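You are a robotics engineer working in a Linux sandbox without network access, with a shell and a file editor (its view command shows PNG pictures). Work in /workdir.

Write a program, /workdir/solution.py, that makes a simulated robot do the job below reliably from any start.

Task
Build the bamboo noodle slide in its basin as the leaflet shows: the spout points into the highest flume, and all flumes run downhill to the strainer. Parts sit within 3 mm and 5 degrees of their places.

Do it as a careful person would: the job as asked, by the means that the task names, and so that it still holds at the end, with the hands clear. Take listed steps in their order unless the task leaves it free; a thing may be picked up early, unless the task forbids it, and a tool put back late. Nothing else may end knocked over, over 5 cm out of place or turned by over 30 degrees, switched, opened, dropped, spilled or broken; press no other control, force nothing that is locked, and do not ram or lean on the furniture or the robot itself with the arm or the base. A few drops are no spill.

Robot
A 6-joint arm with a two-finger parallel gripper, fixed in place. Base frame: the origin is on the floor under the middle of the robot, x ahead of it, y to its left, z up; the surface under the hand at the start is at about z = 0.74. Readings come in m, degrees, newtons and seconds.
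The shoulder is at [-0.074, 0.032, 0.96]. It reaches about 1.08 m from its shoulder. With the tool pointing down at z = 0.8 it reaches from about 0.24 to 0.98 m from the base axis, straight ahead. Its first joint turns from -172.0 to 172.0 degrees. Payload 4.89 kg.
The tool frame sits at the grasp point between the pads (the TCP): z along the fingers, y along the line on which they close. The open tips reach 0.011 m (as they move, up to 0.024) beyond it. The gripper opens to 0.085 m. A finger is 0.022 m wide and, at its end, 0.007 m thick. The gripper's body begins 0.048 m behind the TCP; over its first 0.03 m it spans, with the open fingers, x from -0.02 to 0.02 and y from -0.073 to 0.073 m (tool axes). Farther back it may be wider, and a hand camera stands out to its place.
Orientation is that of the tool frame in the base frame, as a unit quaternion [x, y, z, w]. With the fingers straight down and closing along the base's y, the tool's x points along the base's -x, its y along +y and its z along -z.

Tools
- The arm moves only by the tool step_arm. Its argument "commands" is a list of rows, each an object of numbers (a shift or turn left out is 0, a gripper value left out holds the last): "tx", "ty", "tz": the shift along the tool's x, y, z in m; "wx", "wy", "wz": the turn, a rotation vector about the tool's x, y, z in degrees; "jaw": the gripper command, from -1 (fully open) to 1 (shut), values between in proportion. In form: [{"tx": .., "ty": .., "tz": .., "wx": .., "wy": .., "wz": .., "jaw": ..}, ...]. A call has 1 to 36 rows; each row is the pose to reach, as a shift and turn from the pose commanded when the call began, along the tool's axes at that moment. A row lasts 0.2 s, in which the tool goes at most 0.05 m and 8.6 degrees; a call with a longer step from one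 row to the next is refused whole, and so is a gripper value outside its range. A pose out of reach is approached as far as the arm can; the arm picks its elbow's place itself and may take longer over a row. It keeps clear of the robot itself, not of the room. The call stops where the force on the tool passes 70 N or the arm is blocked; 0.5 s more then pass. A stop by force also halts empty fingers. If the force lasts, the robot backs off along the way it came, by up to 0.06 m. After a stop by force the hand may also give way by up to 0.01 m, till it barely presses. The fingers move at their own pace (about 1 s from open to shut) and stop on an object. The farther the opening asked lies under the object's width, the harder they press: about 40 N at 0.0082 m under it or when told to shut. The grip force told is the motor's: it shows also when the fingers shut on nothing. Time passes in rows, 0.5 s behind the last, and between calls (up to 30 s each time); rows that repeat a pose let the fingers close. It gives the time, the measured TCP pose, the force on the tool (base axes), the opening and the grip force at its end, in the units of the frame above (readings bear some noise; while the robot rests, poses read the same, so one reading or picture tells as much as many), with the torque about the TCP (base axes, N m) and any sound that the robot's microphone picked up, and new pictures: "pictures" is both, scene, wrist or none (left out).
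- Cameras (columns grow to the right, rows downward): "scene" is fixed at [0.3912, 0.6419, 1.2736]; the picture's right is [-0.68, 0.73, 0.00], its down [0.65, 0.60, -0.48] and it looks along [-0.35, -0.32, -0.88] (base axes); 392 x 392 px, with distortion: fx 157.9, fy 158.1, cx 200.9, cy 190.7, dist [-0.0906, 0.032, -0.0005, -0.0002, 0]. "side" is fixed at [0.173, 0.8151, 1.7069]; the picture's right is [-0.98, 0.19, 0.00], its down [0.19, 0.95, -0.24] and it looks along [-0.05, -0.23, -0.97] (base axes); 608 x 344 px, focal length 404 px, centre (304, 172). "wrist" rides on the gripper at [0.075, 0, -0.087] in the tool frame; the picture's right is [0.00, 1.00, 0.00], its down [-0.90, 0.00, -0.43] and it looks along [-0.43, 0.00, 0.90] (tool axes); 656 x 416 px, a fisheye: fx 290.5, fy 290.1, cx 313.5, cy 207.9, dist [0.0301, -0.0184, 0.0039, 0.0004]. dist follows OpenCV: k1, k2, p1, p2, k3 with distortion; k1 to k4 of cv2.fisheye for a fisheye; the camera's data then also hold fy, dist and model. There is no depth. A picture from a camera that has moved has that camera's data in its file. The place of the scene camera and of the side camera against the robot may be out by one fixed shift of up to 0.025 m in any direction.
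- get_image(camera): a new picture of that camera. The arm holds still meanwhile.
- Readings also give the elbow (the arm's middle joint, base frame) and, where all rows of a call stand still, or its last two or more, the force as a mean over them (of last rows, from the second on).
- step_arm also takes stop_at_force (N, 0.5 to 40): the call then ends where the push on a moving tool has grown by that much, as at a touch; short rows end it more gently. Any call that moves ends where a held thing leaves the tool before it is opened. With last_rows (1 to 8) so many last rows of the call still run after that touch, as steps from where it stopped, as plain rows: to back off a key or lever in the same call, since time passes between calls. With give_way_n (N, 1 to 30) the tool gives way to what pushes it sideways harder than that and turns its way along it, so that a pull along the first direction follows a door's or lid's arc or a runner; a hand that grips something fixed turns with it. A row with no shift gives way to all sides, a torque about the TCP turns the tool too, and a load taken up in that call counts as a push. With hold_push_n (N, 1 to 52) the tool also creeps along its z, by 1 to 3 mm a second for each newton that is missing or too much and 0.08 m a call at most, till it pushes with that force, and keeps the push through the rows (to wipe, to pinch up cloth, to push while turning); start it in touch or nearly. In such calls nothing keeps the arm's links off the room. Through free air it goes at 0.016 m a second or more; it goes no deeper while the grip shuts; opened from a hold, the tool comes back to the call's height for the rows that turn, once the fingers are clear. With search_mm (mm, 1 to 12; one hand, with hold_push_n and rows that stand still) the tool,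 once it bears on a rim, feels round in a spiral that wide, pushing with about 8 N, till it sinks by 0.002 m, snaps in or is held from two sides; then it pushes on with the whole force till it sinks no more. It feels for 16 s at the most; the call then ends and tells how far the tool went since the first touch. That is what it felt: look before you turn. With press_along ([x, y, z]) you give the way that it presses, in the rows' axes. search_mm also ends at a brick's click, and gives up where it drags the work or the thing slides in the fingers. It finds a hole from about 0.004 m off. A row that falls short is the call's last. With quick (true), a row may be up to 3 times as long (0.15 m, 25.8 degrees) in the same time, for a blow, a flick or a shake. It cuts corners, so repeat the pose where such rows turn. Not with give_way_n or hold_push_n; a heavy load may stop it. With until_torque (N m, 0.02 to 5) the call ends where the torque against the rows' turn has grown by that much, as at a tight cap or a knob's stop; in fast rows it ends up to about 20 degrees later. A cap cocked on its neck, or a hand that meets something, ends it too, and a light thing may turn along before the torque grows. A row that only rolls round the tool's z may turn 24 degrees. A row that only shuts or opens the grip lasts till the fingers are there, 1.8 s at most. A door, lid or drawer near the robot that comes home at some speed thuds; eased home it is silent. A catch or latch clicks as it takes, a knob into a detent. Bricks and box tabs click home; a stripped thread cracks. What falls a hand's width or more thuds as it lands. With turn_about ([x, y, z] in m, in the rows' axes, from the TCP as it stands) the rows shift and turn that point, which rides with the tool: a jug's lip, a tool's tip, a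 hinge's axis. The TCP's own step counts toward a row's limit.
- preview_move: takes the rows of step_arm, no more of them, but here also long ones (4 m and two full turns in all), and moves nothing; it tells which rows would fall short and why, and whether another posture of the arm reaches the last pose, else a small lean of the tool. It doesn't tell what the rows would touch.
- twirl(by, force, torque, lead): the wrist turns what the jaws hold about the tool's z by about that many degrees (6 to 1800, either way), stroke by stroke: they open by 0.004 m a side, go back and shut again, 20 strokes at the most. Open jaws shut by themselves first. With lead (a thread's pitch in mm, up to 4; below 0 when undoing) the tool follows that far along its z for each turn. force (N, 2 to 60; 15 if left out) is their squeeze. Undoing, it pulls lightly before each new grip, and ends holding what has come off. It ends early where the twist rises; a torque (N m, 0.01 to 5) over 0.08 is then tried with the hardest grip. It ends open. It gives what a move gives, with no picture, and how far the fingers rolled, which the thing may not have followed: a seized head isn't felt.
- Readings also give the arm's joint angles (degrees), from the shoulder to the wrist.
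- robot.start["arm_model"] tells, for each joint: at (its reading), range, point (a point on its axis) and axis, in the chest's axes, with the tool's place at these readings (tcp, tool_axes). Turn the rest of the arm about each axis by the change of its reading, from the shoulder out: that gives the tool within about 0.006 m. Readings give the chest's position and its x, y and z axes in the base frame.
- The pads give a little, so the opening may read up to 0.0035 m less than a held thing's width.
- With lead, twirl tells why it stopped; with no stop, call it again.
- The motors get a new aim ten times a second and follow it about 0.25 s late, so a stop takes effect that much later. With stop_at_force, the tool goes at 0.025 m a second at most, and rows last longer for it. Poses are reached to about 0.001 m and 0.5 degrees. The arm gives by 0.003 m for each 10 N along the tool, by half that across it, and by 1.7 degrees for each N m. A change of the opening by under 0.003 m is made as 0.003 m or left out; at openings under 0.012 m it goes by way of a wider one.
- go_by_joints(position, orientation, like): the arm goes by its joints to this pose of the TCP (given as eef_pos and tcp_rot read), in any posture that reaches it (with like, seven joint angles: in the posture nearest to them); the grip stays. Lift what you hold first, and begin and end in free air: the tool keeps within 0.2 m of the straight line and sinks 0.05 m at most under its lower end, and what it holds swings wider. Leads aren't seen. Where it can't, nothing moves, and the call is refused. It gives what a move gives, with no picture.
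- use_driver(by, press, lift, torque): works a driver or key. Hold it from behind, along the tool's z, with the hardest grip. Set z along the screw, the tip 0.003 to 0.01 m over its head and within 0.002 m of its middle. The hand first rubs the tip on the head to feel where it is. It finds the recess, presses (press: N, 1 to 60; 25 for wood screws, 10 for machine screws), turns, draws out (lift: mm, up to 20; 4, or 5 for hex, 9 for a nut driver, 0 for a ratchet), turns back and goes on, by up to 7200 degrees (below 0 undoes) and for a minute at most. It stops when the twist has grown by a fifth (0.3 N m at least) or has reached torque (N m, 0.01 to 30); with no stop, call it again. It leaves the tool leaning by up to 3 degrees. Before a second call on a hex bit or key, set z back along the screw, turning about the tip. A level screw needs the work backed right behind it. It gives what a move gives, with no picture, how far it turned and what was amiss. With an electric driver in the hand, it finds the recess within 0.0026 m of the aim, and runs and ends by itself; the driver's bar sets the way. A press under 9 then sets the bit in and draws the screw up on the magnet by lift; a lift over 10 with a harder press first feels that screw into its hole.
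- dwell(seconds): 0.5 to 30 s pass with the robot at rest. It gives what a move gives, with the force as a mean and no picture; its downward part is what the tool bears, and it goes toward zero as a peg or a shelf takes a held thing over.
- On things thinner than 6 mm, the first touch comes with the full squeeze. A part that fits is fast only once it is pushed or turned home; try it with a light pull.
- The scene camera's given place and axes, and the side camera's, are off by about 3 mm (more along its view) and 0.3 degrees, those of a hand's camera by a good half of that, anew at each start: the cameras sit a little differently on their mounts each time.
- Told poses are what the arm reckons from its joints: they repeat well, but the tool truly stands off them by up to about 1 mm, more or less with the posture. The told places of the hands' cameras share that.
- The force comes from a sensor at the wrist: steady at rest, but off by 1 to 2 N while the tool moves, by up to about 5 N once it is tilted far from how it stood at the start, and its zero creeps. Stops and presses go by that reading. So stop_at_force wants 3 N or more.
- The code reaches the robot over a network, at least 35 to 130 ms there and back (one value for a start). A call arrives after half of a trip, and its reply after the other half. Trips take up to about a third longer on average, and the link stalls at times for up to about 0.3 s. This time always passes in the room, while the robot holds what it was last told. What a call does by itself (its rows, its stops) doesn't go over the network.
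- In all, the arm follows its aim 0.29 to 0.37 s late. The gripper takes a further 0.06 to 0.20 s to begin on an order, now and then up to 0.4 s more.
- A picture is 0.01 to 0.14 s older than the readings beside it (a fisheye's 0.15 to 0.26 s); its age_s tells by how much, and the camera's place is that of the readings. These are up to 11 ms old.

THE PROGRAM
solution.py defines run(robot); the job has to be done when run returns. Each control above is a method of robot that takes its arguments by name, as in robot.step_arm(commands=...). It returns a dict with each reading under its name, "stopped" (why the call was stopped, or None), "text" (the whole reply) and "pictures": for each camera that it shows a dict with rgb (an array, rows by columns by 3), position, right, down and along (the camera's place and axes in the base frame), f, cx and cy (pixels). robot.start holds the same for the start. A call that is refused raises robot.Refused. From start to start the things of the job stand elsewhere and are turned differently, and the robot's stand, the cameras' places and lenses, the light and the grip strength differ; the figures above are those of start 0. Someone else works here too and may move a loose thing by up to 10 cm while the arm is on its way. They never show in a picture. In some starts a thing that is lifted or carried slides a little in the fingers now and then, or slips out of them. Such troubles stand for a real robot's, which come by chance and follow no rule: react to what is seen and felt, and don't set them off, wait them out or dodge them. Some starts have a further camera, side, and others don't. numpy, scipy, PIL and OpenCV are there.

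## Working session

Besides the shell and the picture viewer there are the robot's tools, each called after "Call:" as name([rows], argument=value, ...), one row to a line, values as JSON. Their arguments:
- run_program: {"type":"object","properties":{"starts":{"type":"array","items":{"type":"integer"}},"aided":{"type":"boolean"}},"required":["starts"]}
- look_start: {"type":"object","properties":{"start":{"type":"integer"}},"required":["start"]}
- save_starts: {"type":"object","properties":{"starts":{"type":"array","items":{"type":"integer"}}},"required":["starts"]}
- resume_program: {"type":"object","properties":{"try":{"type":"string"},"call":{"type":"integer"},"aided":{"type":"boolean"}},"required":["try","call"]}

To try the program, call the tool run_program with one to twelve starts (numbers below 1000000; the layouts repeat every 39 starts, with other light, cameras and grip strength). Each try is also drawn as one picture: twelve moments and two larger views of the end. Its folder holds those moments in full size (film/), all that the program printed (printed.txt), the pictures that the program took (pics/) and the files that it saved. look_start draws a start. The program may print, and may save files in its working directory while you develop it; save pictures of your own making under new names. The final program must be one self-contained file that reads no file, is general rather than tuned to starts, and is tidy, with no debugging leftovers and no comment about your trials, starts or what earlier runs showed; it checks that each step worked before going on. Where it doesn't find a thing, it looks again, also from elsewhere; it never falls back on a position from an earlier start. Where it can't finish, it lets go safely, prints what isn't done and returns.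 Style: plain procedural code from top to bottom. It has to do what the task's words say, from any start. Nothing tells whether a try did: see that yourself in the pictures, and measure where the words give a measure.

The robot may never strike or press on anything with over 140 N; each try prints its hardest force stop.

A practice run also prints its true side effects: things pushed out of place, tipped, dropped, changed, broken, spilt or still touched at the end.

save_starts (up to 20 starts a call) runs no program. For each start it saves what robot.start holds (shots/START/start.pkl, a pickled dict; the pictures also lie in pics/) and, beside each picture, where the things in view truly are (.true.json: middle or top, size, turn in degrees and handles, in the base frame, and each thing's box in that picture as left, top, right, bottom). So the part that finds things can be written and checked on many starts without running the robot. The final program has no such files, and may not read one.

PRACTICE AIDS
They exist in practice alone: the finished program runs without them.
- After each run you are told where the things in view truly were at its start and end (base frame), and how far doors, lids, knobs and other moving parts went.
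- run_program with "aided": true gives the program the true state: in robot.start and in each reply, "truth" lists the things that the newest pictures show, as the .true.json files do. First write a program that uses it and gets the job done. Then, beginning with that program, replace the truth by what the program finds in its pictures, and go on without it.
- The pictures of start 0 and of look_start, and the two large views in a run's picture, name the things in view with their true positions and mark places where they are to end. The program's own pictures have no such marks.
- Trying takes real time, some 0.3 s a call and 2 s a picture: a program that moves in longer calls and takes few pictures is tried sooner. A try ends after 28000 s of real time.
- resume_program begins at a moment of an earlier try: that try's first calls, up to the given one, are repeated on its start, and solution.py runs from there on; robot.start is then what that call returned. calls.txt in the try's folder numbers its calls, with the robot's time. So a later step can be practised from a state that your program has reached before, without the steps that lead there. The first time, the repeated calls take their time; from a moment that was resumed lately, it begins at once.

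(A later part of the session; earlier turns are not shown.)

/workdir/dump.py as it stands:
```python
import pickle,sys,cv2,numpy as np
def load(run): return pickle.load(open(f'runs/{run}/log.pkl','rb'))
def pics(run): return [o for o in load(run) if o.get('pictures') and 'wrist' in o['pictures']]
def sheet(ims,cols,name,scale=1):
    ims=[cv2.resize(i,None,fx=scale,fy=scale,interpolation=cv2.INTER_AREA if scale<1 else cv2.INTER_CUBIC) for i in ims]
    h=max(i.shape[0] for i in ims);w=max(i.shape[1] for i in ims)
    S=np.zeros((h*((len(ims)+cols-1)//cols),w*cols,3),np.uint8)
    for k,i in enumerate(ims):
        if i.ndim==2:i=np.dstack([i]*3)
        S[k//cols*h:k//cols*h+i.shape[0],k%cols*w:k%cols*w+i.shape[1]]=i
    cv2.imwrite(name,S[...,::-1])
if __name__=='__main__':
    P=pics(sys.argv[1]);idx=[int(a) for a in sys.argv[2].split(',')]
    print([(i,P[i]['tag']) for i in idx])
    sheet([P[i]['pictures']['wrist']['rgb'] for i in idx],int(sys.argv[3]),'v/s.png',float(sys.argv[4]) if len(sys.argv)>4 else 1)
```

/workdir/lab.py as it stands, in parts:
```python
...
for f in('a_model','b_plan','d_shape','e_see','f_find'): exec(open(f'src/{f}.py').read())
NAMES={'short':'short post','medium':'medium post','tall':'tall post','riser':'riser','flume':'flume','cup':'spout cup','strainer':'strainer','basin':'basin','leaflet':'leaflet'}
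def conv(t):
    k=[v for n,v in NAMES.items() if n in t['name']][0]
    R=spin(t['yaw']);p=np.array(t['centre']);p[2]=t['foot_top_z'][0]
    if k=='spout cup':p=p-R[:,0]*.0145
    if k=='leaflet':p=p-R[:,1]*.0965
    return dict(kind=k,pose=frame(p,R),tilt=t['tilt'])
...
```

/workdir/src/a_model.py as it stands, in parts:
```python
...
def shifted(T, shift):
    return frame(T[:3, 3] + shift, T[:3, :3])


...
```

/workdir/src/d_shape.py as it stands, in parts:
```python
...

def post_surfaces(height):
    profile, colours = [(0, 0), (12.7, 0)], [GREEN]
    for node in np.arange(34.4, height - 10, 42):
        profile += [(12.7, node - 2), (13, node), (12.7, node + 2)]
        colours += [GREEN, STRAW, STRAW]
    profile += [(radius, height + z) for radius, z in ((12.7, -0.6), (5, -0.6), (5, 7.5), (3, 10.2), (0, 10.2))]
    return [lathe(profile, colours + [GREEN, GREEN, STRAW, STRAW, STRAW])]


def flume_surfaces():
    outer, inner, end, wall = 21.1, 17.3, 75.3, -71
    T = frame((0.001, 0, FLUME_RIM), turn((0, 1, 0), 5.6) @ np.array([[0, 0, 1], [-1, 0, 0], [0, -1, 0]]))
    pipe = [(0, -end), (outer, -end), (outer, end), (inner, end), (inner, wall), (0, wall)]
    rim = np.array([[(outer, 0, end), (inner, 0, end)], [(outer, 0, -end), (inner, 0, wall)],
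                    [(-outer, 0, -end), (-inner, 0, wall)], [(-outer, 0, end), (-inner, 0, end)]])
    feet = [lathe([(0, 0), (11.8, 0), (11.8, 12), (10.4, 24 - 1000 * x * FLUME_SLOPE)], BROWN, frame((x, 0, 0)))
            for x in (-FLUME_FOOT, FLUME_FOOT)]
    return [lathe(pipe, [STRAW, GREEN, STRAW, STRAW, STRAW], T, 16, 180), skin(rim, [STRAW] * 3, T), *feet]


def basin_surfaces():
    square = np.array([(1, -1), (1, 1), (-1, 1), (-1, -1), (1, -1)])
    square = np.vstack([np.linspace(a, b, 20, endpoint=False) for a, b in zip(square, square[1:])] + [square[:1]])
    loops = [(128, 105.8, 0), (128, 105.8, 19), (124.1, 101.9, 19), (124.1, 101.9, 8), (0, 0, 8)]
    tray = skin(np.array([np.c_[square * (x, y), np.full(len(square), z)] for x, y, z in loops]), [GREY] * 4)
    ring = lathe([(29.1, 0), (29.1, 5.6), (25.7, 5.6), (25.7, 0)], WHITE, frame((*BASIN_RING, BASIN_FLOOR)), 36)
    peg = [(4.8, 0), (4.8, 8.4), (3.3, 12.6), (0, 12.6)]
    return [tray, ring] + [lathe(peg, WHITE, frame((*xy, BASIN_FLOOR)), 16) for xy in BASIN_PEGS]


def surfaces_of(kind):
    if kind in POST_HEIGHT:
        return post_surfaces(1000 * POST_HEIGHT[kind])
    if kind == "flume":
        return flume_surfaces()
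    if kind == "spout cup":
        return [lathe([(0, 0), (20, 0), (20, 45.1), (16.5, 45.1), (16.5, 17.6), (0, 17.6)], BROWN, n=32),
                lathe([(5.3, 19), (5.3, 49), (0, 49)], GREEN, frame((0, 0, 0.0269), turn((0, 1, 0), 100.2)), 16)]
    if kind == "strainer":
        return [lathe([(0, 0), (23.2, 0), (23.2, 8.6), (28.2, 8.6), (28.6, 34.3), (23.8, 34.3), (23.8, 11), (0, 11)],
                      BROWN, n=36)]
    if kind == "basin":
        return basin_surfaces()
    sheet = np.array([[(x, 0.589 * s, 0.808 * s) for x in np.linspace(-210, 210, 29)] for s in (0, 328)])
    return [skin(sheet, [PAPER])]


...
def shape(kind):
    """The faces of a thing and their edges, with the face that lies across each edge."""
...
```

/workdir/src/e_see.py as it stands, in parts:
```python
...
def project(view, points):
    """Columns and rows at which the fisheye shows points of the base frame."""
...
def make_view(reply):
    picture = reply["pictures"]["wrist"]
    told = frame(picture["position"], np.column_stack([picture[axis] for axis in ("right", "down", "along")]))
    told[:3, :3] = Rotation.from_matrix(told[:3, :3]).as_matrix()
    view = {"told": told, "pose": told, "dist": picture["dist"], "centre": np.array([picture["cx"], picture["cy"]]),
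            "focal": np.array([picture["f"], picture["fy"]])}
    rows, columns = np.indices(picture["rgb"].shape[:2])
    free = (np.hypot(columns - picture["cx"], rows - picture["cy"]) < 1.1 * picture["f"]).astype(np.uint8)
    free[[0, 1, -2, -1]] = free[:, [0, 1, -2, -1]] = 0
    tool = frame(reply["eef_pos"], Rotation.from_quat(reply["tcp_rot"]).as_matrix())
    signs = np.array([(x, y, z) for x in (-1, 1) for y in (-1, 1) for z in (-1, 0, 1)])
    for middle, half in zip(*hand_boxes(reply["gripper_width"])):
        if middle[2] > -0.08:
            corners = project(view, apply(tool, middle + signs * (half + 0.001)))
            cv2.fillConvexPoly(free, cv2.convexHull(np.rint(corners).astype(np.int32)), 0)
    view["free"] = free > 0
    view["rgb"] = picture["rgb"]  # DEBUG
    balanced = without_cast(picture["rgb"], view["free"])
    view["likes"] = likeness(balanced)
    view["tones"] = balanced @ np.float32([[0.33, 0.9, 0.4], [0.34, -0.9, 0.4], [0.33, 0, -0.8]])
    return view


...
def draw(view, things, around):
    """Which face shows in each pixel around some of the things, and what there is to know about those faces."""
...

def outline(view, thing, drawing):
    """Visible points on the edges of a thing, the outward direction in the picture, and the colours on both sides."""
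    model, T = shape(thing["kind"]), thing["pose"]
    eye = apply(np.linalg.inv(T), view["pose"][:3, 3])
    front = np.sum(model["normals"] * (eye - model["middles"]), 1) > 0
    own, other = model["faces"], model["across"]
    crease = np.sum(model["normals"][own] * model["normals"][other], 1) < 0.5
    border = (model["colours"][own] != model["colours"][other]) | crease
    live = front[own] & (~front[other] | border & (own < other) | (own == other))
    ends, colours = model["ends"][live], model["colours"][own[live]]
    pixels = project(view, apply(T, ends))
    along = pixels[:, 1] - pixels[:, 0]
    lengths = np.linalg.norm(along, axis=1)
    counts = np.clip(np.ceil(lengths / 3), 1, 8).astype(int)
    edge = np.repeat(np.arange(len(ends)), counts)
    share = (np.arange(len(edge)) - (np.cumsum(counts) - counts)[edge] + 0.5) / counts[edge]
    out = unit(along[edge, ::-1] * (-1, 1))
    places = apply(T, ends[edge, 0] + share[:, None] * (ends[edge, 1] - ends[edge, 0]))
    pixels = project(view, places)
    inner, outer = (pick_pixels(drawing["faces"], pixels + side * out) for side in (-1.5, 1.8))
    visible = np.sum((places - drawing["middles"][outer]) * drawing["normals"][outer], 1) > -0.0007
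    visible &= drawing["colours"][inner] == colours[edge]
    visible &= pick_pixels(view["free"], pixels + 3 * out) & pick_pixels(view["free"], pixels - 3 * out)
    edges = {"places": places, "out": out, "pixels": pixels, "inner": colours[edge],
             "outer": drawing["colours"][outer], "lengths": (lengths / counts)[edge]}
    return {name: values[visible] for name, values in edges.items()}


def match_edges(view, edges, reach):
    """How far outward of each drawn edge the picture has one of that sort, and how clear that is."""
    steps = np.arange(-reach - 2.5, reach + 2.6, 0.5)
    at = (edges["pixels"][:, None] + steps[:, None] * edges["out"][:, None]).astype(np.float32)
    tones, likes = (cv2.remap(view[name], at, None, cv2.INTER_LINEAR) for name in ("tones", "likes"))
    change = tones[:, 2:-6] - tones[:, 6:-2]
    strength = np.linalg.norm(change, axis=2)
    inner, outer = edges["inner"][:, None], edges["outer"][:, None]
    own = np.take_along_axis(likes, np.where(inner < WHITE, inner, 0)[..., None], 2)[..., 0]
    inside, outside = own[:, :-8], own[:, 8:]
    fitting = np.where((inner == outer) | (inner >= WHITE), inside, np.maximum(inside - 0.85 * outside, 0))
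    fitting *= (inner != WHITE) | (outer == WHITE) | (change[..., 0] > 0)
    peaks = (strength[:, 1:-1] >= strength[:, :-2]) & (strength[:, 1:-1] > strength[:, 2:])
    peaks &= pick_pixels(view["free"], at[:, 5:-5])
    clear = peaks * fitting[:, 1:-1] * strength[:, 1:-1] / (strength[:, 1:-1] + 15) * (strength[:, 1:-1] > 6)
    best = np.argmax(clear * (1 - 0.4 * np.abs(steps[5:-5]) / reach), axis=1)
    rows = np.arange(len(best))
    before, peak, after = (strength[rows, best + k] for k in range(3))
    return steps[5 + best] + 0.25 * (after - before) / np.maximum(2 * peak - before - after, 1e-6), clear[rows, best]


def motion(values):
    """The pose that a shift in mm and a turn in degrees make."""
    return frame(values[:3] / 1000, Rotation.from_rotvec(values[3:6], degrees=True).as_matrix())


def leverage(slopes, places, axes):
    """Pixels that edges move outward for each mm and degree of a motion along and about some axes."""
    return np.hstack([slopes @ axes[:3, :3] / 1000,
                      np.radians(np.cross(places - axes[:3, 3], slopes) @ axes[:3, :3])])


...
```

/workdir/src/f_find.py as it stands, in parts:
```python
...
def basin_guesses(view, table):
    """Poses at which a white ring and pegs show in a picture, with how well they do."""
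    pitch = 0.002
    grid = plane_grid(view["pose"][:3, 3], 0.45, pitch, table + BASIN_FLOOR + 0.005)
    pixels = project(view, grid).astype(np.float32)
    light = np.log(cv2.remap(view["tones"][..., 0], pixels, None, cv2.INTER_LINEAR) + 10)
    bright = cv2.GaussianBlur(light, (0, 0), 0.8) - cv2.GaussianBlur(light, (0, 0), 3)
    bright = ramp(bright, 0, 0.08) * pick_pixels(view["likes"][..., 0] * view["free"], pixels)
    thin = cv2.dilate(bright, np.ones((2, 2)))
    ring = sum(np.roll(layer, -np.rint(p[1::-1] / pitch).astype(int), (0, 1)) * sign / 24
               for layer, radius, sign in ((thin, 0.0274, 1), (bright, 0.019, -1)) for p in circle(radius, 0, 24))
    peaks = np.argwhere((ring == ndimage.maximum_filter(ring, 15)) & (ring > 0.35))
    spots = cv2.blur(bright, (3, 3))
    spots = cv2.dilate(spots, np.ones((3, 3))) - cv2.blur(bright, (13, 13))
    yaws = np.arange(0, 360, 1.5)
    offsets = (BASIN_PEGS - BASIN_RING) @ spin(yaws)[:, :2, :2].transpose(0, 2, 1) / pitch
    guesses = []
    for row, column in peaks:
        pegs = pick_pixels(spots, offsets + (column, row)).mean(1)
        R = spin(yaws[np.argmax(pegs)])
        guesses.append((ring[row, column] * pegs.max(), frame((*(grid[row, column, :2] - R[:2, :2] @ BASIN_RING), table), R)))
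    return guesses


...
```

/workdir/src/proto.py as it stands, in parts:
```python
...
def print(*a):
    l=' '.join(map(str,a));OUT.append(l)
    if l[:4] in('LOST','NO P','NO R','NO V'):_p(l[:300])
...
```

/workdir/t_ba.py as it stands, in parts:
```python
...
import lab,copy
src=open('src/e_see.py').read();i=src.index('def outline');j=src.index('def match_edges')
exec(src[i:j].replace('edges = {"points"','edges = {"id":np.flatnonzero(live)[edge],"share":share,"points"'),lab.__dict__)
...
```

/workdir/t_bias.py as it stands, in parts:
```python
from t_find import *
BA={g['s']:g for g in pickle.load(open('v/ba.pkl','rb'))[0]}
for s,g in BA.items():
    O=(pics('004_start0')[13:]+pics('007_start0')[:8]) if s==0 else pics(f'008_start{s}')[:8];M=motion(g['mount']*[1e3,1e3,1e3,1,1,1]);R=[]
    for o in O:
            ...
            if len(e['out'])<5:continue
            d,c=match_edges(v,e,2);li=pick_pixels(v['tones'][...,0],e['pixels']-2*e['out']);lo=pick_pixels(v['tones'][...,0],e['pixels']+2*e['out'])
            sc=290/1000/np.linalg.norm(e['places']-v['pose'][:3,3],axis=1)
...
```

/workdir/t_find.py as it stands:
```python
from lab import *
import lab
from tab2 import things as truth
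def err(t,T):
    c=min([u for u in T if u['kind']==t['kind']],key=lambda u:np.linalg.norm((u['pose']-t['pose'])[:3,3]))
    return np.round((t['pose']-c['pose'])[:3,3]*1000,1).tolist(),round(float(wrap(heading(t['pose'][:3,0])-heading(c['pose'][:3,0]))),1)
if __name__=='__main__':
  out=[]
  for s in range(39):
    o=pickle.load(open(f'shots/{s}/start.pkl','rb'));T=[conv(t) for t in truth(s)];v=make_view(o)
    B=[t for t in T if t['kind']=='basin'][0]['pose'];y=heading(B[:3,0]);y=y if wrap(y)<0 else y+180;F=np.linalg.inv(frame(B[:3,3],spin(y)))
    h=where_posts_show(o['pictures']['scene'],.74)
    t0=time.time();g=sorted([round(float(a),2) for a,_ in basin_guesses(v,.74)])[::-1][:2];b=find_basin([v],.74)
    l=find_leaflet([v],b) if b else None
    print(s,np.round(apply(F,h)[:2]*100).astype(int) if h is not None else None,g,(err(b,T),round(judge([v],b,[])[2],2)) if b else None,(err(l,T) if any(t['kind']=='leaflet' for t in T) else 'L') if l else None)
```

```bash
cd /workdir; cp src/e_see.py v/e_see0.py; for G in 1.6 2.2; do python - <<E
s=open('v/e_see0.py').read()
s=s.replace('''    view["tones"] = balanced @''','''    view["light"] = balanced.mean(2)
    view["tones"] = (balanced / 255) ** $G @''')
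s=s.replace("    change = tones[:, 2:-6] - tones[:, 6:-2]\n","    level = tones[..., 0].mean(1)[:, None, None] + 0.002\n    change = (tones[:, 2:-6] - tones[:, 6:-2]) * (255 / $G) * level ** (1 / $G - 1)\n")
open('src/e_see.py','w').write(s)
E
sed -i "s/v\['tones'\]\[...,0\]/v['light']/g" t_bias.py; echo $G; python t_bias.py; done
```

```text
1.6
0 [('post sides', [-0.26, 0.06, 0.32]), ('flume', [0.13, -0.26, -0.21]), ('cup', [-0.11, 0.07, 0.06])]
1 [('post sides', [-0.21, 0.15, 0.13]), ('flume', [0.49, -0.36, -0.68]), ('cup', [0.23, -0.05, -0.2])]
3 [('post sides', [0.08, -0.23, 0.07]), ('flume', [0.15, -0.28, -0.27]), ('cup', [-0.08, 0.19, 0.05])]
7 [('post sides', [-0.04, -0.13, 0.23]), ('flume', [0.27, -0.23, -0.44]), ('cup', [0.11, 0.16, -0.19])]
9 [('post sides', [-0.01, -0.02, 0.01]), ('flume', [0.18, -0.17, -0.13]), ('cup', [-0.07, 0.17, -0.02])]
11 [('post sides', [-0.14, -0.07, 0.26]), ('flume', [0.72, -0.13, -0.58]), ('cup', [0.22, 0.11, -0.22])]
13 [('post sides', [0.0, -0.1, 0.11]), ('flume', [0.26, -0.38, -0.48]), ('cup', [0.02, 0.02, -0.04])]
14 [('post sides', [-0.05, -0.11, 0.11]), ('flume', [0.36, -0.31, -0.41]), ('cup', [0.15, 0.1, -0.17])]
2.2
0 [('post sides', [-0.13, 0.06, 0.32]), ('flume', [0.18, -0.17, -0.26]), ('cup', [-0.09, 0.26, 0.05])]
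1 [('post sides', [-0.08, 0.21, 0.07]), ('flume', [0.46, -0.22, -0.65]), ('cup', [0.26, 0.1, -0.22])]
3 [('post sides', [0.21, -0.25, 0.04]), ('flume', [0.16, -0.25, -0.3]), ('cup', [-0.09, 0.22, 0.08])]
7 [('post sides', [0.04, -0.1, 0.22]), ('flume', [0.32, -0.16, -0.49]), ('cup', [0.12, 0.29, -0.2])]
9 [('post sides', [0.15, -0.08, 0.04]), ('flume', [0.2, -0.09, -0.17]), ('cup', [-0.07, 0.33, -0.01])]
11 [('post sides', [-0.07, -0.05, 0.28]), ('flume', [0.7, -0.04, -0.54]), ('cup', [0.24, 0.26, -0.24])]
13 [('post sides', [0.04, -0.07, 0.17]), ('flume', [0.26, -0.26, -0.47]), ('cup', [-0.01, 0.15, -0.02])]
14 [('post sides', [0.12, -0.14, 0.13]), ('flume', [0.37, -0.18, -0.42]), ('cup', [0.2, 0.3, -0.19])]
```

```bash
cd /workdir; python - <<'E'
s=open('v/e_see0.py').read()
s=s.replace('''    view["tones"] = balanced @''','''    view["light"] = balanced.mean(2)
    view["tones"] = balanced ** 2 @''')
s=s.replace("    change = tones[:, 2:-6] - tones[:, 6:-2]\n","    change = (tones[:, 2:-6] - tones[:, 6:-2]) / (2 * np.sqrt(tones[..., :1].mean(1, keepdims=True) + 130))\n")
open('src/e_see.py','w').write(s)
s=open('src/f_find.py').read()
s=s.replace('view["tones"][..., 0]','view["light"]')
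open('src/f_find.py','w').write(s)
E
cat > t_ba2.py <<'E'
from t_find import *
import lab,re,copy
src=open('src/e_see.py').read();i=src.index('def outline');j=src.index('def match_edges')
exec(src[i:j].replace('edges = {"places"','edges = {"id":np.flatnonzero(live)[edge],"share":share,"places"'),lab.__dict__);outline=lab.outline
LIT={'post':dict(r='12.7',nr='13,',node='34.4',top='-0.6',tr='(5,',th='7.5',tt='10.2'),
 'flume':dict(o='21.1',i='17.3',end='75.3',wall='-71',x='0.001,',slope='5.6)',rim='FLUME_RIM',fr='11.8'),
 'spout cup':dict(r='(20,',h='45.1',i='16.5',fl='17.6',sr='5.3,',sl='49)',sz='0.0269',sa='100.2'),
 'strainer':dict(f='23.2',fh=' 8.6',r='28.2',lip='28.6',h='34.3',i='23.8'),
 'basin':dict(x='128,',y='105.8',h='19)',xi='124.1',yi='101.9',ro='29.1',ri='25.7',rh='5.6)',pr='4.8',pt='12.6',ph='8.4',p2='3.3')}
text=open('src/d_shape.py').read();D={}
def span(k):
    a={'post':('def post_surfaces','def flume_s'),'flume':('def flume_s','def basin_s'),'basin':('def basin_s','def surfaces_of'),'spout cup':('if kind == "spout cup"','if kind == "strainer"'),'strainer':('if kind == "strainer"','if kind == "basin"')}[k]
    return text.index(a[0]),text.index(a[1])
for k,ls in LIT.items():
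    for n,l in ls.items():
        a,b=span(k);core=l.strip('(), ');key=k[:2]+'_'+n;D[key]=0.;assert l in text[a:b],(k,l)
        sc='*.001' if core in('0.001','FLUME_RIM','0.0269') else ''
        text=text[:a]+text[a:b].replace(l,l.replace(core,f"({core}+D['{key}']{sc})"))+text[b:]
lab.D=D;exec(text,lab.__dict__);shape=lab.shape;ALL=list(D)
BA={g['s']:g for g in pickle.load(open('v/ba.pkl','rb'))[0]}
G=[]
for s,g in BA.items():
    O=(pics('004_start0')[13:]+pics('007_start0')[:8]) if s==0 else pics(f'008_start{s}')[:8]
    V=[(make_view(o),g['things']) for o in O]
    for o in pics('007_start0' if s==0 else f'008_start{s}')[8:]:
        if o['tag'].startswith('pre') and all(t['tilt']<1 for t in o['truth']):
            T=[conv(t) for t in o['truth']];keep=[];rest=[]
            for t in T:
                m=[u for u in g['things'] if u['kind']==t['kind'] and np.linalg.norm((u['pose']-t['pose'])[:3,3])<.004]
                keep.append(m[0] if m else t)
            V.append((make_view(o),keep))
    G.append(dict(V=V,things=g['things'],mount=g['mount'].copy()))
for reach in (3,2,2,1.5,1.5):
    shape.cache_clear();kinds=BY_SIZE+['basin'];dE={}
    for k in kinds:
        base=shape(k)['ends']
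        for key in ALL:
            if key[:2]!=(k if k in LIT else 'post')[:2]:continue
            for sg in (1e-3,-1e-3):
                D[key]+=sg;e=shape.__wrapped__(k)['ends'];D[key]-=sg
                if e.shape==base.shape: dE[k,key]=(e-base)/sg;break
    n=len(ALL)+sum(6+3*len(g['things'])+3*len(g['V']) for g in G);H=np.zeros((n,n));b=np.zeros(n);off=len(ALL);res={};lam=np.ones(n)*.3;lam[:len(ALL)]=5
    for g in G:
        vo=off+6+3*len(g['things']);lam[vo:vo+3*len(g['V'])]=25;g.setdefault('sh',np.zeros((len(g['V']),3)));b[vo:vo+3*len(g['V'])]-=25*g['sh'].ravel()
        for vi,(v,T) in enumerate(g['V']):
            v['pose']=shifted(v['told']@motion(g['mount']*[1e3,1e3,1e3,1,1,1]),g['sh'][vi]/1000);dr=draw(v,T,T)
            for ti,t in enumerate(g['things']):
                if t['kind']=='leaflet' or not any(t is u for u in T):continue
                e=outline(v,t,dr)
                if len(e['out'])<5:continue
                d,c=match_edges(v,e,reach);P=e['places'];dist=np.linalg.norm(P-v['pose'][:3,3],axis=1)
                w=c*e['lengths']/3*np.maximum(1-(d/(reach+.3))**2,0)**2*np.where(dist<.25,1,.1)
                sl=np.sum((project(v,P+1e-5*np.eye(3)[:,None])-e['pixels'])*e['out'],2).T/1e-5;J=[];idx=[]
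                for key in ALL:
                    if (t['kind'],key) in dE:
                        q=dE[t['kind'],key][e['id']];q=q[:,0]+e['share'][:,None]*(q[:,1]-q[:,0]);J.append(np.sum(sl*(q@t['pose'][:3,:3].T),1));idx.append(ALL.index(key))
                J=np.c_[np.array(J).T,-leverage(sl,P,v['pose']),leverage(sl,P,t['pose'])[:,[0,1,5]],-sl/1000]
                idx+=[*range(off,off+6),*range(off+6+3*ti,off+9+3*ti),*range(vo+3*vi,vo+3*vi+3)]
                H[np.ix_(idx,idx)]+=J.T@(J*w[:,None]);b[idx]+=J.T@(w*d);res.setdefault(t['kind'],[]).append((w@d**2,w.sum()))
        off=vo+3*len(g['V'])
    x=np.linalg.solve(H+np.diag(lam),b)
    for k,dx in zip(ALL,x):D[k]+=dx
    off=len(ALL)
    for g in G:
        g['mount']=g['mount']+x[off:off+6]*[1e-3,1e-3,1e-3,1,1,1]
        for ti,t in enumerate(g['things']):
            q=x[off+6+3*ti:][:3];t['pose']=t['pose']@motion(np.array([q[0],q[1],0,0,0,q[2]]))
        vo=off+6+3*len(g['things']);off=vo+3*len(g['V']);g['sh']+=x[vo:off].reshape(-1,3)
print({k[:5]:round(float(np.sqrt(np.sum(r,0)[0]/np.sum(r,0)[1])),2) for k,r in res.items()})
print({k:round(float(v),2) for k,v in D.items()});print('view shifts',np.round(np.vstack([g['sh'] for g in G]).std(0),2),np.round(np.abs(np.vstack([g['sh'] for g in G])).max(0),2))
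for s,g in zip(BA,G):print(s,np.round(g['mount']*[1e3,1e3,1e3,1,1,1],2))
pickle.dump(([dict(s=s,things=g['things'],mount=g['mount']) for s,g in zip(BA,G)],),open('v/ba2.pkl','wb'))
E
time python t_ba2.py
```

```text
{'basin': 0.44, 'short': 0.29, 'mediu': 0.31, 'flume': 0.29, 'tall ': 0.32, 'riser': 0.34, 'spout': 0.35, 'strai': 0.29}
{'po_r': 0.29, 'po_nr': 0.87, 'po_node': 0.36, 'po_top': 0.74, 'po_tr': -0.01, 'po_th': 0.72, 'po_tt': 0.58, 'fl_o': -0.02, 'fl_i': 0.12, 'fl_end': 0.31, 'fl_wall': -0.46, 'fl_x': 0.21, 'fl_slope': 0.03, 'fl_rim': 0.33, 'fl_fr': 0.11, 'sp_r': -0.06, 'sp_h': 0.48, 'sp_i': 0.2, 'sp_fl': 0.27, 'sp_sr': 0.15, 'sp_sl': 0.12, 'sp_sz': 0.35, 'sp_sa': -0.09, 'st_f': -0.32, 'st_fh': -0.45, 'st_r': -0.27, 'st_lip': 0.05, 'st_h': 0.34, 'st_i': 0.17, 'ba_x': 0.1, 'ba_y': -0.25, 'ba_h': 0.54, 'ba_xi': 0.37, 'ba_yi': 0.27, 'ba_ro': -0.22, 'ba_ri': 0.07, 'ba_rh': 0.3, 'ba_pr': -0.17, 'ba_pt': 0.67, 'ba_ph': 0.74, 'ba_p2': -0.32}
view shifts [0.13 0.14 0.11] [0.43 0.42 0.33]
0 [ 0.98  2.5   0.12 -0.07  0.09  0.01]
1 [ 0.57  1.99 -0.31 -0.02 -0.05 -0.09]
3 [ 1.28  0.99 -3.96 -0.05  0.07  0.11]
7 [-0.37 -1.27 -0.45 -0.13  0.18  0.07]
9 [ 0.44  1.26  1.4  -0.06 -0.06 -0.01]
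11 [ 0.41  1.66 -2.7  -0.09  0.12  0.17]
13 [-0.14  2.16 -2.65 -0.26  0.06 -0.19]
14 [ 2.02  1.29 -2.63 -0.2   0.11  0.21]
real	0m18.963s
user	0m18.066s
sys	0m1.091s
```

```bash
cd /workdir && ls -la . src && wc -l src/*.py && cat src/a_model.py src/b_plan.py
```

```text
.:
total 128
drwxr-xr-x  8 agent agent  4096 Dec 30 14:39 .
drwxr-xr-x 22 root  root   4096 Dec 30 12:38 ..
-rw-r--r--  1 agent agent   927 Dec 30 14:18 dump.py
-rw-r--r--  1 agent agent  1250 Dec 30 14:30 lab.py
-rw-r--r--  1 agent agent   493 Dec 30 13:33 mont.py
drwxr-xr-x  2 agent agent  4096 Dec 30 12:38 pics
drwxr-xr-x 15 agent agent  4096 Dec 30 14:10 runs
drwxr-xr-x 41 agent agent  4096 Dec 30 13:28 shots
-rw-r--r--  1 agent agent 22174 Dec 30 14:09 solution.py
drwxr-xr-x  2 agent agent  4096 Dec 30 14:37 src
drwxr-xr-x  3 agent agent  4096 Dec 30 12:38 start0
-rw-r--r--  1 agent agent  4880 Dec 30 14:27 t_ba.py
-rw-r--r--  1 agent agent  5082 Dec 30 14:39 t_ba2.py
-rw-r--r--  1 agent agent  1339 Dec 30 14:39 t_bias.py
-rw-r--r--  1 agent agent  2029 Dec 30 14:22 t_col.py
-rw-r--r--  1 agent agent  2225 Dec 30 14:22 t_col2.py
-rw-r--r--  1 agent agent  1032 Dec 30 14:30 t_find.py
-rw-r--r--  1 agent agent  1639 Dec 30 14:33 t_find2.py
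-rw-r--r--  1 agent agent  2288 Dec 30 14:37 t_hand.py
-rw-r--r--  1 agent agent  1839 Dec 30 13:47 t_plan.py
-rw-r--r--  1 agent agent   892 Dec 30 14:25 t_zoom.py
-rw-r--r--  1 agent agent   572 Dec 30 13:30 tab.py
-rw-r--r--  1 agent agent   992 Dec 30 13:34 tab2.py
drwxr-xr-x  2 agent agent  4096 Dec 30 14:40 v
-rw-r--r--  1 agent agent  1355 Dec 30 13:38 vis.py

src:
total 68
drwxr-xr-x 2 agent agent  4096 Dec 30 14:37 .
drwxr-xr-x 8 agent agent  4096 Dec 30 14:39 ..
-rw-r--r-- 1 agent agent  3446 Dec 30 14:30 a_model.py
-rw-r--r-- 1 agent agent 11552 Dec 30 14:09 b_plan.py
-rw-r--r-- 1 agent agent  2397 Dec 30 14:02 c_move.py
-rw-r--r-- 1 agent agent  4708 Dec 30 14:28 d_shape.py
-rw-r--r-- 1 agent agent 12352 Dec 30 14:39 e_see.py
-rw-r--r-- 1 agent agent  7954 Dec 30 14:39 f_find.py
-rw-r--r-- 1 agent agent  5059 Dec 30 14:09 proto.py
  101 src/a_model.py
  221 src/b_plan.py
   53 src/c_move.py
   86 src/d_shape.py
  214 src/e_see.py
  142 src/f_find.py
   82 src/proto.py
  899 total
"""Builds the bamboo noodle slide in its basin, in the order of the leaflet.

The wrist camera finds the parts and measures them, on the table and in the
hand.  Every move is checked against a model of the hand, the arm and the
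table.  Lengths are in metres, angles in degrees.
"""
import functools

import cv2
import numpy as np
from scipy import ndimage
from scipy.spatial.transform import Rotation

# ---------------------------------------------------------------- the kit
# A part's frame has its origin in the middle of its underside and z up.
# A flume's x runs downhill, the cup's x along its spout.
POST_HEIGHT = {"short post": 0.028, "medium post": 0.070, "tall post": 0.112, "riser": 0.168}
POST_RADIUS = 0.013
PEG_HEIGHT = 0.011
FLUME_RIM = 0.0426
FLUME_SLOPE = 0.098
FLUME_FOOT = 0.040
WIDTH = {**{kind: 0.026 for kind in POST_HEIGHT}, "flume": 0.042, "spout cup": 0.040, "strainer": 0.056}
ROUND = [*POST_HEIGHT, "strainer"]
BY_SIZE = ["flume", "strainer", "spout cup", "riser", "tall post", "medium post", "short post"]
BASIN_FLOOR = 0.008
BASIN_PEGS = np.array([(78, -68), (-2, -68), (88, -26), (88, 54), (46, 62), (-34, 62), (-95, 62)]) / 1000
BASIN_RING = np.array([-0.059, -0.062])

# The leaflet's steps: part, place in the basin, height over its floor, turn.
STEPS = [
    ("strainer", BASIN_RING, 0.0, None),
    ("short post", BASIN_PEGS[0], 0.0, None),
    ("short post", BASIN_PEGS[1], 0.0, None),
    ("flume", BASIN_PEGS[0:2].mean(0), POST_HEIGHT["short post"], 180),
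    ("medium post", BASIN_PEGS[2], 0.0, None),
    ("medium post", BASIN_PEGS[3], 0.0, None),
    ("flume", BASIN_PEGS[2:4].mean(0), POST_HEIGHT["medium post"], -90),
    ("tall post", BASIN_PEGS[4], 0.0, None),
    ("tall post", BASIN_PEGS[5], 0.0, None),
    ("flume", BASIN_PEGS[4:6].mean(0), POST_HEIGHT["tall post"], 0),
    ("riser", BASIN_PEGS[6], 0.0, None),
    ("spout cup", BASIN_PEGS[6], POST_HEIGHT["riser"], 0),
]

# How far off a first guess of a pose may be, in mm along and degrees about x, y and z.
STANDING = (10, 10, 0, 0, 0, 10)
FALLEN = (10, 10, 6, 10, 10, 10)
DEBUG = False

# ---------------------------------------------------------------- the robot
OPEN = 0.085
TABLE_HEIGHT = 0.74
UPPER_ARM, FOREARM, ARM_OFFSET, WRIST_LINK, TOOL_LENGTH = 0.425, 0.392, 0.134, 0.100, 0.242
MAST = np.array([-0.135, -0.185])  # from the first joint's axis
UP = np.array([0.0, 0.0, 1.0])
FINGERS_DOWN = np.diag([1.0, -1.0, -1.0])


# ---------------------------------------------------------------- geometry
def turn(axis, degrees):
    return Rotation.from_rotvec(np.multiply.outer(degrees, axis), degrees=True).as_matrix()


def spin(degrees):
    return turn(UP, degrees)


def unit(v):
    return v / np.maximum(np.linalg.norm(v, axis=-1, keepdims=True), 1e-12)


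def frame(p=(0, 0, 0), R=np.eye(3)):
    T = np.eye(4)
    T[:3, :3], T[:3, 3] = R, p
    return T


def shifted(T, shift):
    return frame(T[:3, 3] + shift, T[:3, :3])


def apply(T, points):
    return points @ T[:3, :3].T + T[:3, 3]


def angle_between(a, b):
    return np.degrees(np.arccos(np.clip(np.sum(unit(a) * unit(b), axis=-1), -1, 1)))


def heading(v):
    return np.degrees(np.arctan2(v[..., 1], v[..., 0]))


def wrap(degrees):
    return (degrees + 180) % 360 - 180


def circle(radius, z, n, centre=(0, 0)):
    a = (np.arange(n) + 0.5) * 2 * np.pi / n
    return np.stack([centre[0] + radius * np.cos(a), centre[1] + radius * np.sin(a), np.full(n, z)], 1)


# ---------------------------------------------------------------- room for the hand
def tip_travel(width):
    """How far the fingertips have come forward at this opening."""
    return np.sqrt(0.0575 ** 2 - (width / 2 - 0.005) ** 2) - 0.0436


def hand_boxes(width):
    """Middles and half sizes of boxes that cover the hand, in the tool frame."""
    e, h = tip_travel(width), width / 2
    boxes = [(-0.020, 0.020, -0.040, 0.040, -0.100, -0.048), (-0.039, 0.039, -0.028, 0.028, -0.24, -0.085),
             (-0.028, 0.028, -0.039, 0.039, -0.24, -0.085), (0.030, 0.100, -0.020, 0.020, -0.135, -0.078),
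             (-0.058, -0.030, -0.025, 0.025, -0.125, -0.078)]
    for x, inner, outer, back, front in ((0.011, h, h + 0.008, e - 0.005, e + 0.011),
                                         (0.011, h, h + 0.014, e - 0.027, e - 0.005),
                                         (0.020, h, h + 0.031, -0.055, e - 0.025),
                                         (0.015, 0.030, 0.072, -0.097, -0.048)):
        boxes += [(-x, x, inner, outer, back, front), (-x, x, -outer, -inner, back, front)]
    boxes = np.array(boxes)
    return (boxes[:, 1::2] + boxes[:, ::2]) / 2, (boxes[:, 1::2] - boxes[:, ::2]) / 2


def balls(kind, T):
    """Rows of x, y, z and radius that cover a thing at the pose T."""
    if kind in POST_HEIGHT:
        rows = [(0, 0, z, POST_RADIUS) for z in np.arange(POST_HEIGHT[kind] - 0.002, 0.004, -0.007)]
    elif kind == "flume":
        rows = [(x, y, FLUME_RIM - x * FLUME_SLOPE - z, 0.008) for x in np.linspace(-0.069, 0.069, 15)
                for y, z in ((-0.014, 0.006), (0, 0.013), (0.014, 0.006))]
        rows += [(x, 0, 0.011, 0.013) for x in (-FLUME_FOOT, FLUME_FOOT)]
    elif kind == "spout cup":
        rows = [(*p, 0.008) for z in (0.007, 0.023, 0.039) for p in circle(0.013, z, 9)]
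        rows += [(x, 0, 0.030 - 0.3 * x, 0.007) for x in (0.025, 0.035, 0.044)]
    elif kind == "strainer":
        rows = [(*p, 0.008) for z in (0.007, 0.027) for p in circle(0.021, z, 14)]
    elif kind == "basin":
        rows = [(x, y, 0.017, 0.005) for x in np.linspace(-0.128, 0.128, 33) for y in (-0.107, 0.107)]
        rows += [(x, y, 0.017, 0.005) for x in (-0.129, 0.129) for y in np.linspace(-0.1, 0.1, 26)]
        rows += [(x, y, 0.014, 0.006) for x, y in BASIN_PEGS]
    elif kind == "leaflet":
        rows = [(x, 0.589 * s + 0.022, 0.808 * s - 0.016, 0.032) for x in np.linspace(-0.185, 0.185, 14)
                for s in np.linspace(0.02, 0.305, 11)]
    else:  # the robot's stand and foot
        rows = [(x, 0.080, -0.175, 0.03) for x in np.linspace(-0.15, 0.085, 9)]
        rows += [(0.085, y, -0.175, 0.03) for y in np.linspace(-0.2, 0.05, 9)]
        rows += [(0, 0, z, 0.08) for z in (-0.12, -0.06, 0.0)]
    rows = np.array(rows, float)
    rows[:, :3] = apply(T, rows[:, :3])
    return rows


def obstacles(world, without=None):
    things = world["parts"] + world["fixtures"]
    return np.vstack([balls(t["kind"], t["pose"]) for t in things if t is not without])


def arm_posture(world, poses):
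    """For tool poses: whether the arm reaches them, its first and last joint, and points on its wrist."""
    z = poses[:, :3, 2]
    wrist = poses[:, :3, 3] - TOOL_LENGTH * z - world["shoulder"]
    radius = np.maximum(np.hypot(wrist[:, 0], wrist[:, 1]), ARM_OFFSET + 1e-6)
    first = np.arctan2(wrist[:, 1], wrist[:, 0]) - np.arcsin(ARM_OFFSET / radius)
    out = np.stack([np.cos(first), np.sin(first), 0 * first], 1)
    side = np.cross(UP, out)
    link = np.cross(side, z)
    bend = np.linalg.norm(link, axis=1)
    link = unit(link)
    last = np.degrees(np.arctan2(-np.sum(link * poses[:, :3, 1], 1), np.sum(link * poses[:, :3, 0], 1)))
    forearm_end = wrist + WRIST_LINK * link - ARM_OFFSET * side
    ahead, reach = np.sum(forearm_end * out, 1), np.linalg.norm(forearm_end, axis=1)
    cosine = (UPPER_ARM ** 2 + reach ** 2 - FOREARM ** 2) / (2 * UPPER_ARM * reach)
    elbow = UPPER_ARM * np.sin(np.arctan2(ahead, forearm_end[:, 2]) - np.arccos(np.clip(cosine, -1, 1)))
    mast_ahead, mast_side = out[:, :2] @ MAST, side[:, :2] @ MAST
    mast_gap = np.hypot(np.maximum(np.minimum(elbow, 0) - mast_ahead, 0), mast_side - np.clip(mast_side, 0, 0.14))
    good = ((reach > 0.162) & (reach < 0.806) & (ahead > 0.06) & (np.abs(last) < 168)
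            & (bend > 0.35) & (mast_gap > 0.116))
    joints = np.stack([wrist, wrist + WRIST_LINK * link, forearm_end], 1) + world["shoulder"]
    return good, np.degrees(first), last, joints


def clearance(world, poses, width, things, load=None):
    """The smallest gap between the things and the hand, the wrist or the load, for each tool pose."""
    middle, half = hand_boxes(width)
    gaps = np.full(len(poses), 0.04)
    for i, (T, joints) in enumerate(zip(poses, arm_posture(world, poses)[3])):
        local = (things[:, :3] - T[:3, 3]) @ T[:3, :3]
        near = np.all(np.abs(local - (0.02, 0, -0.1)) < np.add((0.11, 0.10, 0.16), things[:, 3:]), axis=1)
        if near.any():
            d = np.abs(local[near, None] - middle) - half
            d = np.linalg.norm(np.maximum(d, 0), axis=2) + np.minimum(d.max(2), 0) - things[near, 3:]
            gaps[i] = min(gaps[i], d.min())
        d = np.linalg.norm(things[:, None, :3] - joints, axis=2) - things[:, 3:] - 0.065
        gaps[i] = min(gaps[i], d.min(), joints[:, 2].min() - 0.065 - world["table"])
        if load is not None:
            near = np.all((local > load[:, :3].min(0) - 0.08) & (local < load[:, :3].max(0) + 0.08), axis=1)
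            if near.any():
                d = np.linalg.norm(local[near, None] - load[:, :3], axis=2) - things[near, 3:] - load[:, 3]
                gaps[i] = min(gaps[i], d.min())
    return gaps


def height_over_table(world, poses, width, load=None):
    middle, half = hand_boxes(width)
    up = poses[:, 2, :3]
    low = (up @ middle.T - np.abs(up) @ half.T).min(1)
    if load is not None:
        low = np.minimum(low, (up @ load[:, :3].T - load[:, 3]).min(1))
    return poses[:, 2, 3] + low - world["table"]


# ---------------------------------------------------------------- routes
def to_state(world, T):
    """A tool pose as position, lean and turn, with the turn in the range of the last joint."""
    back = -T[:3, 2]
    lean = unit(np.cross(UP, back)) * angle_between(UP, back)
    yaw = heading(Rotation.from_rotvec(-lean, degrees=True).apply(T[:3, 0]))
    _, first, last, _ = arm_posture(world, T[None])
    near = 180 + first[0] - last[0]
    return np.r_[T[:3, 3], lean[:2], near + wrap(yaw - near)]


def to_poses(states):
    poses = np.tile(np.eye(4), (len(states), 1, 1))
    lean = Rotation.from_rotvec(states[:, 3:6] * (1, 1, 0), degrees=True).as_matrix()
    poses[:, :3, :3], poses[:, :3, 3] = lean @ spin(states[:, 5]) @ FINGERS_DOWN, states[:, :3]
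    return poses


def between(a, b, step, step_turn, ease=False):
    """Tool poses on the way from state a (left out) to state b."""
    d = b - a
    n = int(np.ceil(max(np.linalg.norm(d[:3]) / step, (np.hypot(d[3], d[4]) + abs(d[5])) / step_turn, 1)))
    t = np.arange(1, n + 1) / n
    return to_poses(a + np.outer(t * t * (3 - 2 * t) if ease else t, d))


def find_route(world, start, goal, width, things, load=None):
    """States that lead up, across and down from one tool pose to another, or None."""
    margin = 0.015
    a, b = to_state(world, start), to_state(world, goal)
    at_ends = np.minimum(clearance(world, np.array([start, goal]), width, things, load) - 0.001, margin)
    needs = (at_ends[0], margin, at_ends[1])
    rng = np.random.default_rng(0)
    low, high = sorted((a[2], b[2]))
    for z in np.r_[np.arange(low, high, 0.02), np.arange(high, max(high + 0.01, 1.16), 0.015)]:
        checks = 0
        for k in range(25):
            via = np.array([a, b])
            via[:, 2] = np.maximum(via[:, 2], z)
            via[:, :2] += rng.normal(0, 0.005 * k, (2, 2)) * (rng.random((2, 1)) < 0.7)
            path = [a, *via, b]
            legs = {i: between(path[i], path[i + 1], 0.015, 8) for i in (1, 0, 2)
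                    if np.abs(path[i + 1] - path[i]).max() > 1e-6}
            if not all(arm_posture(world, leg)[0].all() for leg in legs.values()):
                continue
            if 1 in legs and height_over_table(world, legs[1], width, load).min() < 0.010:
                break
            if all(clearance(world, leg[part::4], width, things, load).min(initial=1) >= needs[i]
                   for part in range(4) for i, leg in legs.items()):
                return [a] + [path[i + 1] for i in sorted(legs)]
            checks += 1
            if k == 0 or checks == 3:
                break
    return None


# ---------------------------------------------------------------- grasps
def grasps(kind):
    """Tool poses in the frame of an upright part, and how awkward each is."""
    around, leans, rolls, shifts = range(0, 360, 10), (0, 12, -12, 24, -24), (0,), [(0, 0)]
    if kind in POST_HEIGHT:
        height, leans = max(POST_HEIGHT[kind] - 0.014, 0.025), leans + (36, -36)
        shifts += [(0, 0.008)] if kind != "short post" else []
    elif kind == "flume":
        height, around, rolls = FLUME_RIM + 0.003, (0, 180), (0, 8, -8)
        shifts += [(x, -x * FLUME_SLOPE) for x in (0.015, -0.015, 0.03, -0.03)]
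    elif kind == "spout cup":
        height, around = 0.038, (0, 180, 20, -20, 160, -160, 40, -40, 140, -140)
    else:
        height = 0.032
    yaw, lean, roll, x, z = np.array([(y, l, r, *s) for y in around for l in leans for r in rolls for s in shifts]).T
    holds = np.tile(np.eye(4), (len(yaw), 1, 1))
    holds[:, :3, :3] = spin(yaw) @ turn((0, 1, 0), lean) @ turn((1, 0, 0), roll) @ FINGERS_DOWN
    pads = tip_travel(WIDTH[kind]) - 0.008
    holds[:, :3, 3] = np.stack([x, 0 * x, height + z], 1) - pads * holds[:, :3, 2]
    return holds, 0.15 * np.abs(lean) + 0.5 * np.abs(roll) + 150 * np.hypot(x, z)


def step_pose(world, step):
    _, xy, z, yaw = STEPS[step]
    return world["basin"]["pose"] @ frame((*xy, BASIN_FLOOR + z), spin(yaw or 0))


def plan_transfer(world, part, goals):
    """The best tool poses to take a part and to set it down at one of the goals, or None."""
    kind, width = part["kind"], WIDTH[part["kind"]]
    things = obstacles(world, part)
    holds, awkward = grasps(kind)
    picks = part["pose"] @ holds
    good, _, last, _ = arm_posture(world, picks)
    good &= height_over_table(world, picks, width) > 0.003
    gaps = np.zeros(len(picks))
    gaps[good] = clearance(world, picks[good], width + 0.016, things)
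    scores = 1000 * np.minimum(gaps, 0.010) - awkward - 0.005 * np.abs(last)
    plans = []
    for i in [i for i in np.argsort(-scores) if gaps[i] > 0.002][:70]:
        places = goals @ holds[i]
        reached, _, last_there, _ = arm_posture(world, places)
        if reached.any():
            places, last_there = places[reached], last_there[reached]
            room = clearance(world, places, width + 0.010, things)
            value = 1000 * np.minimum(room, 0.008) - 0.005 * np.abs(last_there - last[i])
            j = np.argmax(value)
            if room[j] > 0.002:
                plans.append({"part": part, "pick": picks[i], "place": places[j], "score": scores[i] + value[j], "gaps": (gaps[i], room[j])})
    for plan in sorted(plans, key=lambda plan: -plan["score"]):
        load = balls(kind, np.linalg.inv(plan["pick"]) @ part["pose"])
        if find_route(world, shifted(plan["pick"], 0.015 * UP), shifted(plan["place"], 0.02 * UP), width, things, load):
            return plan
    return None
```

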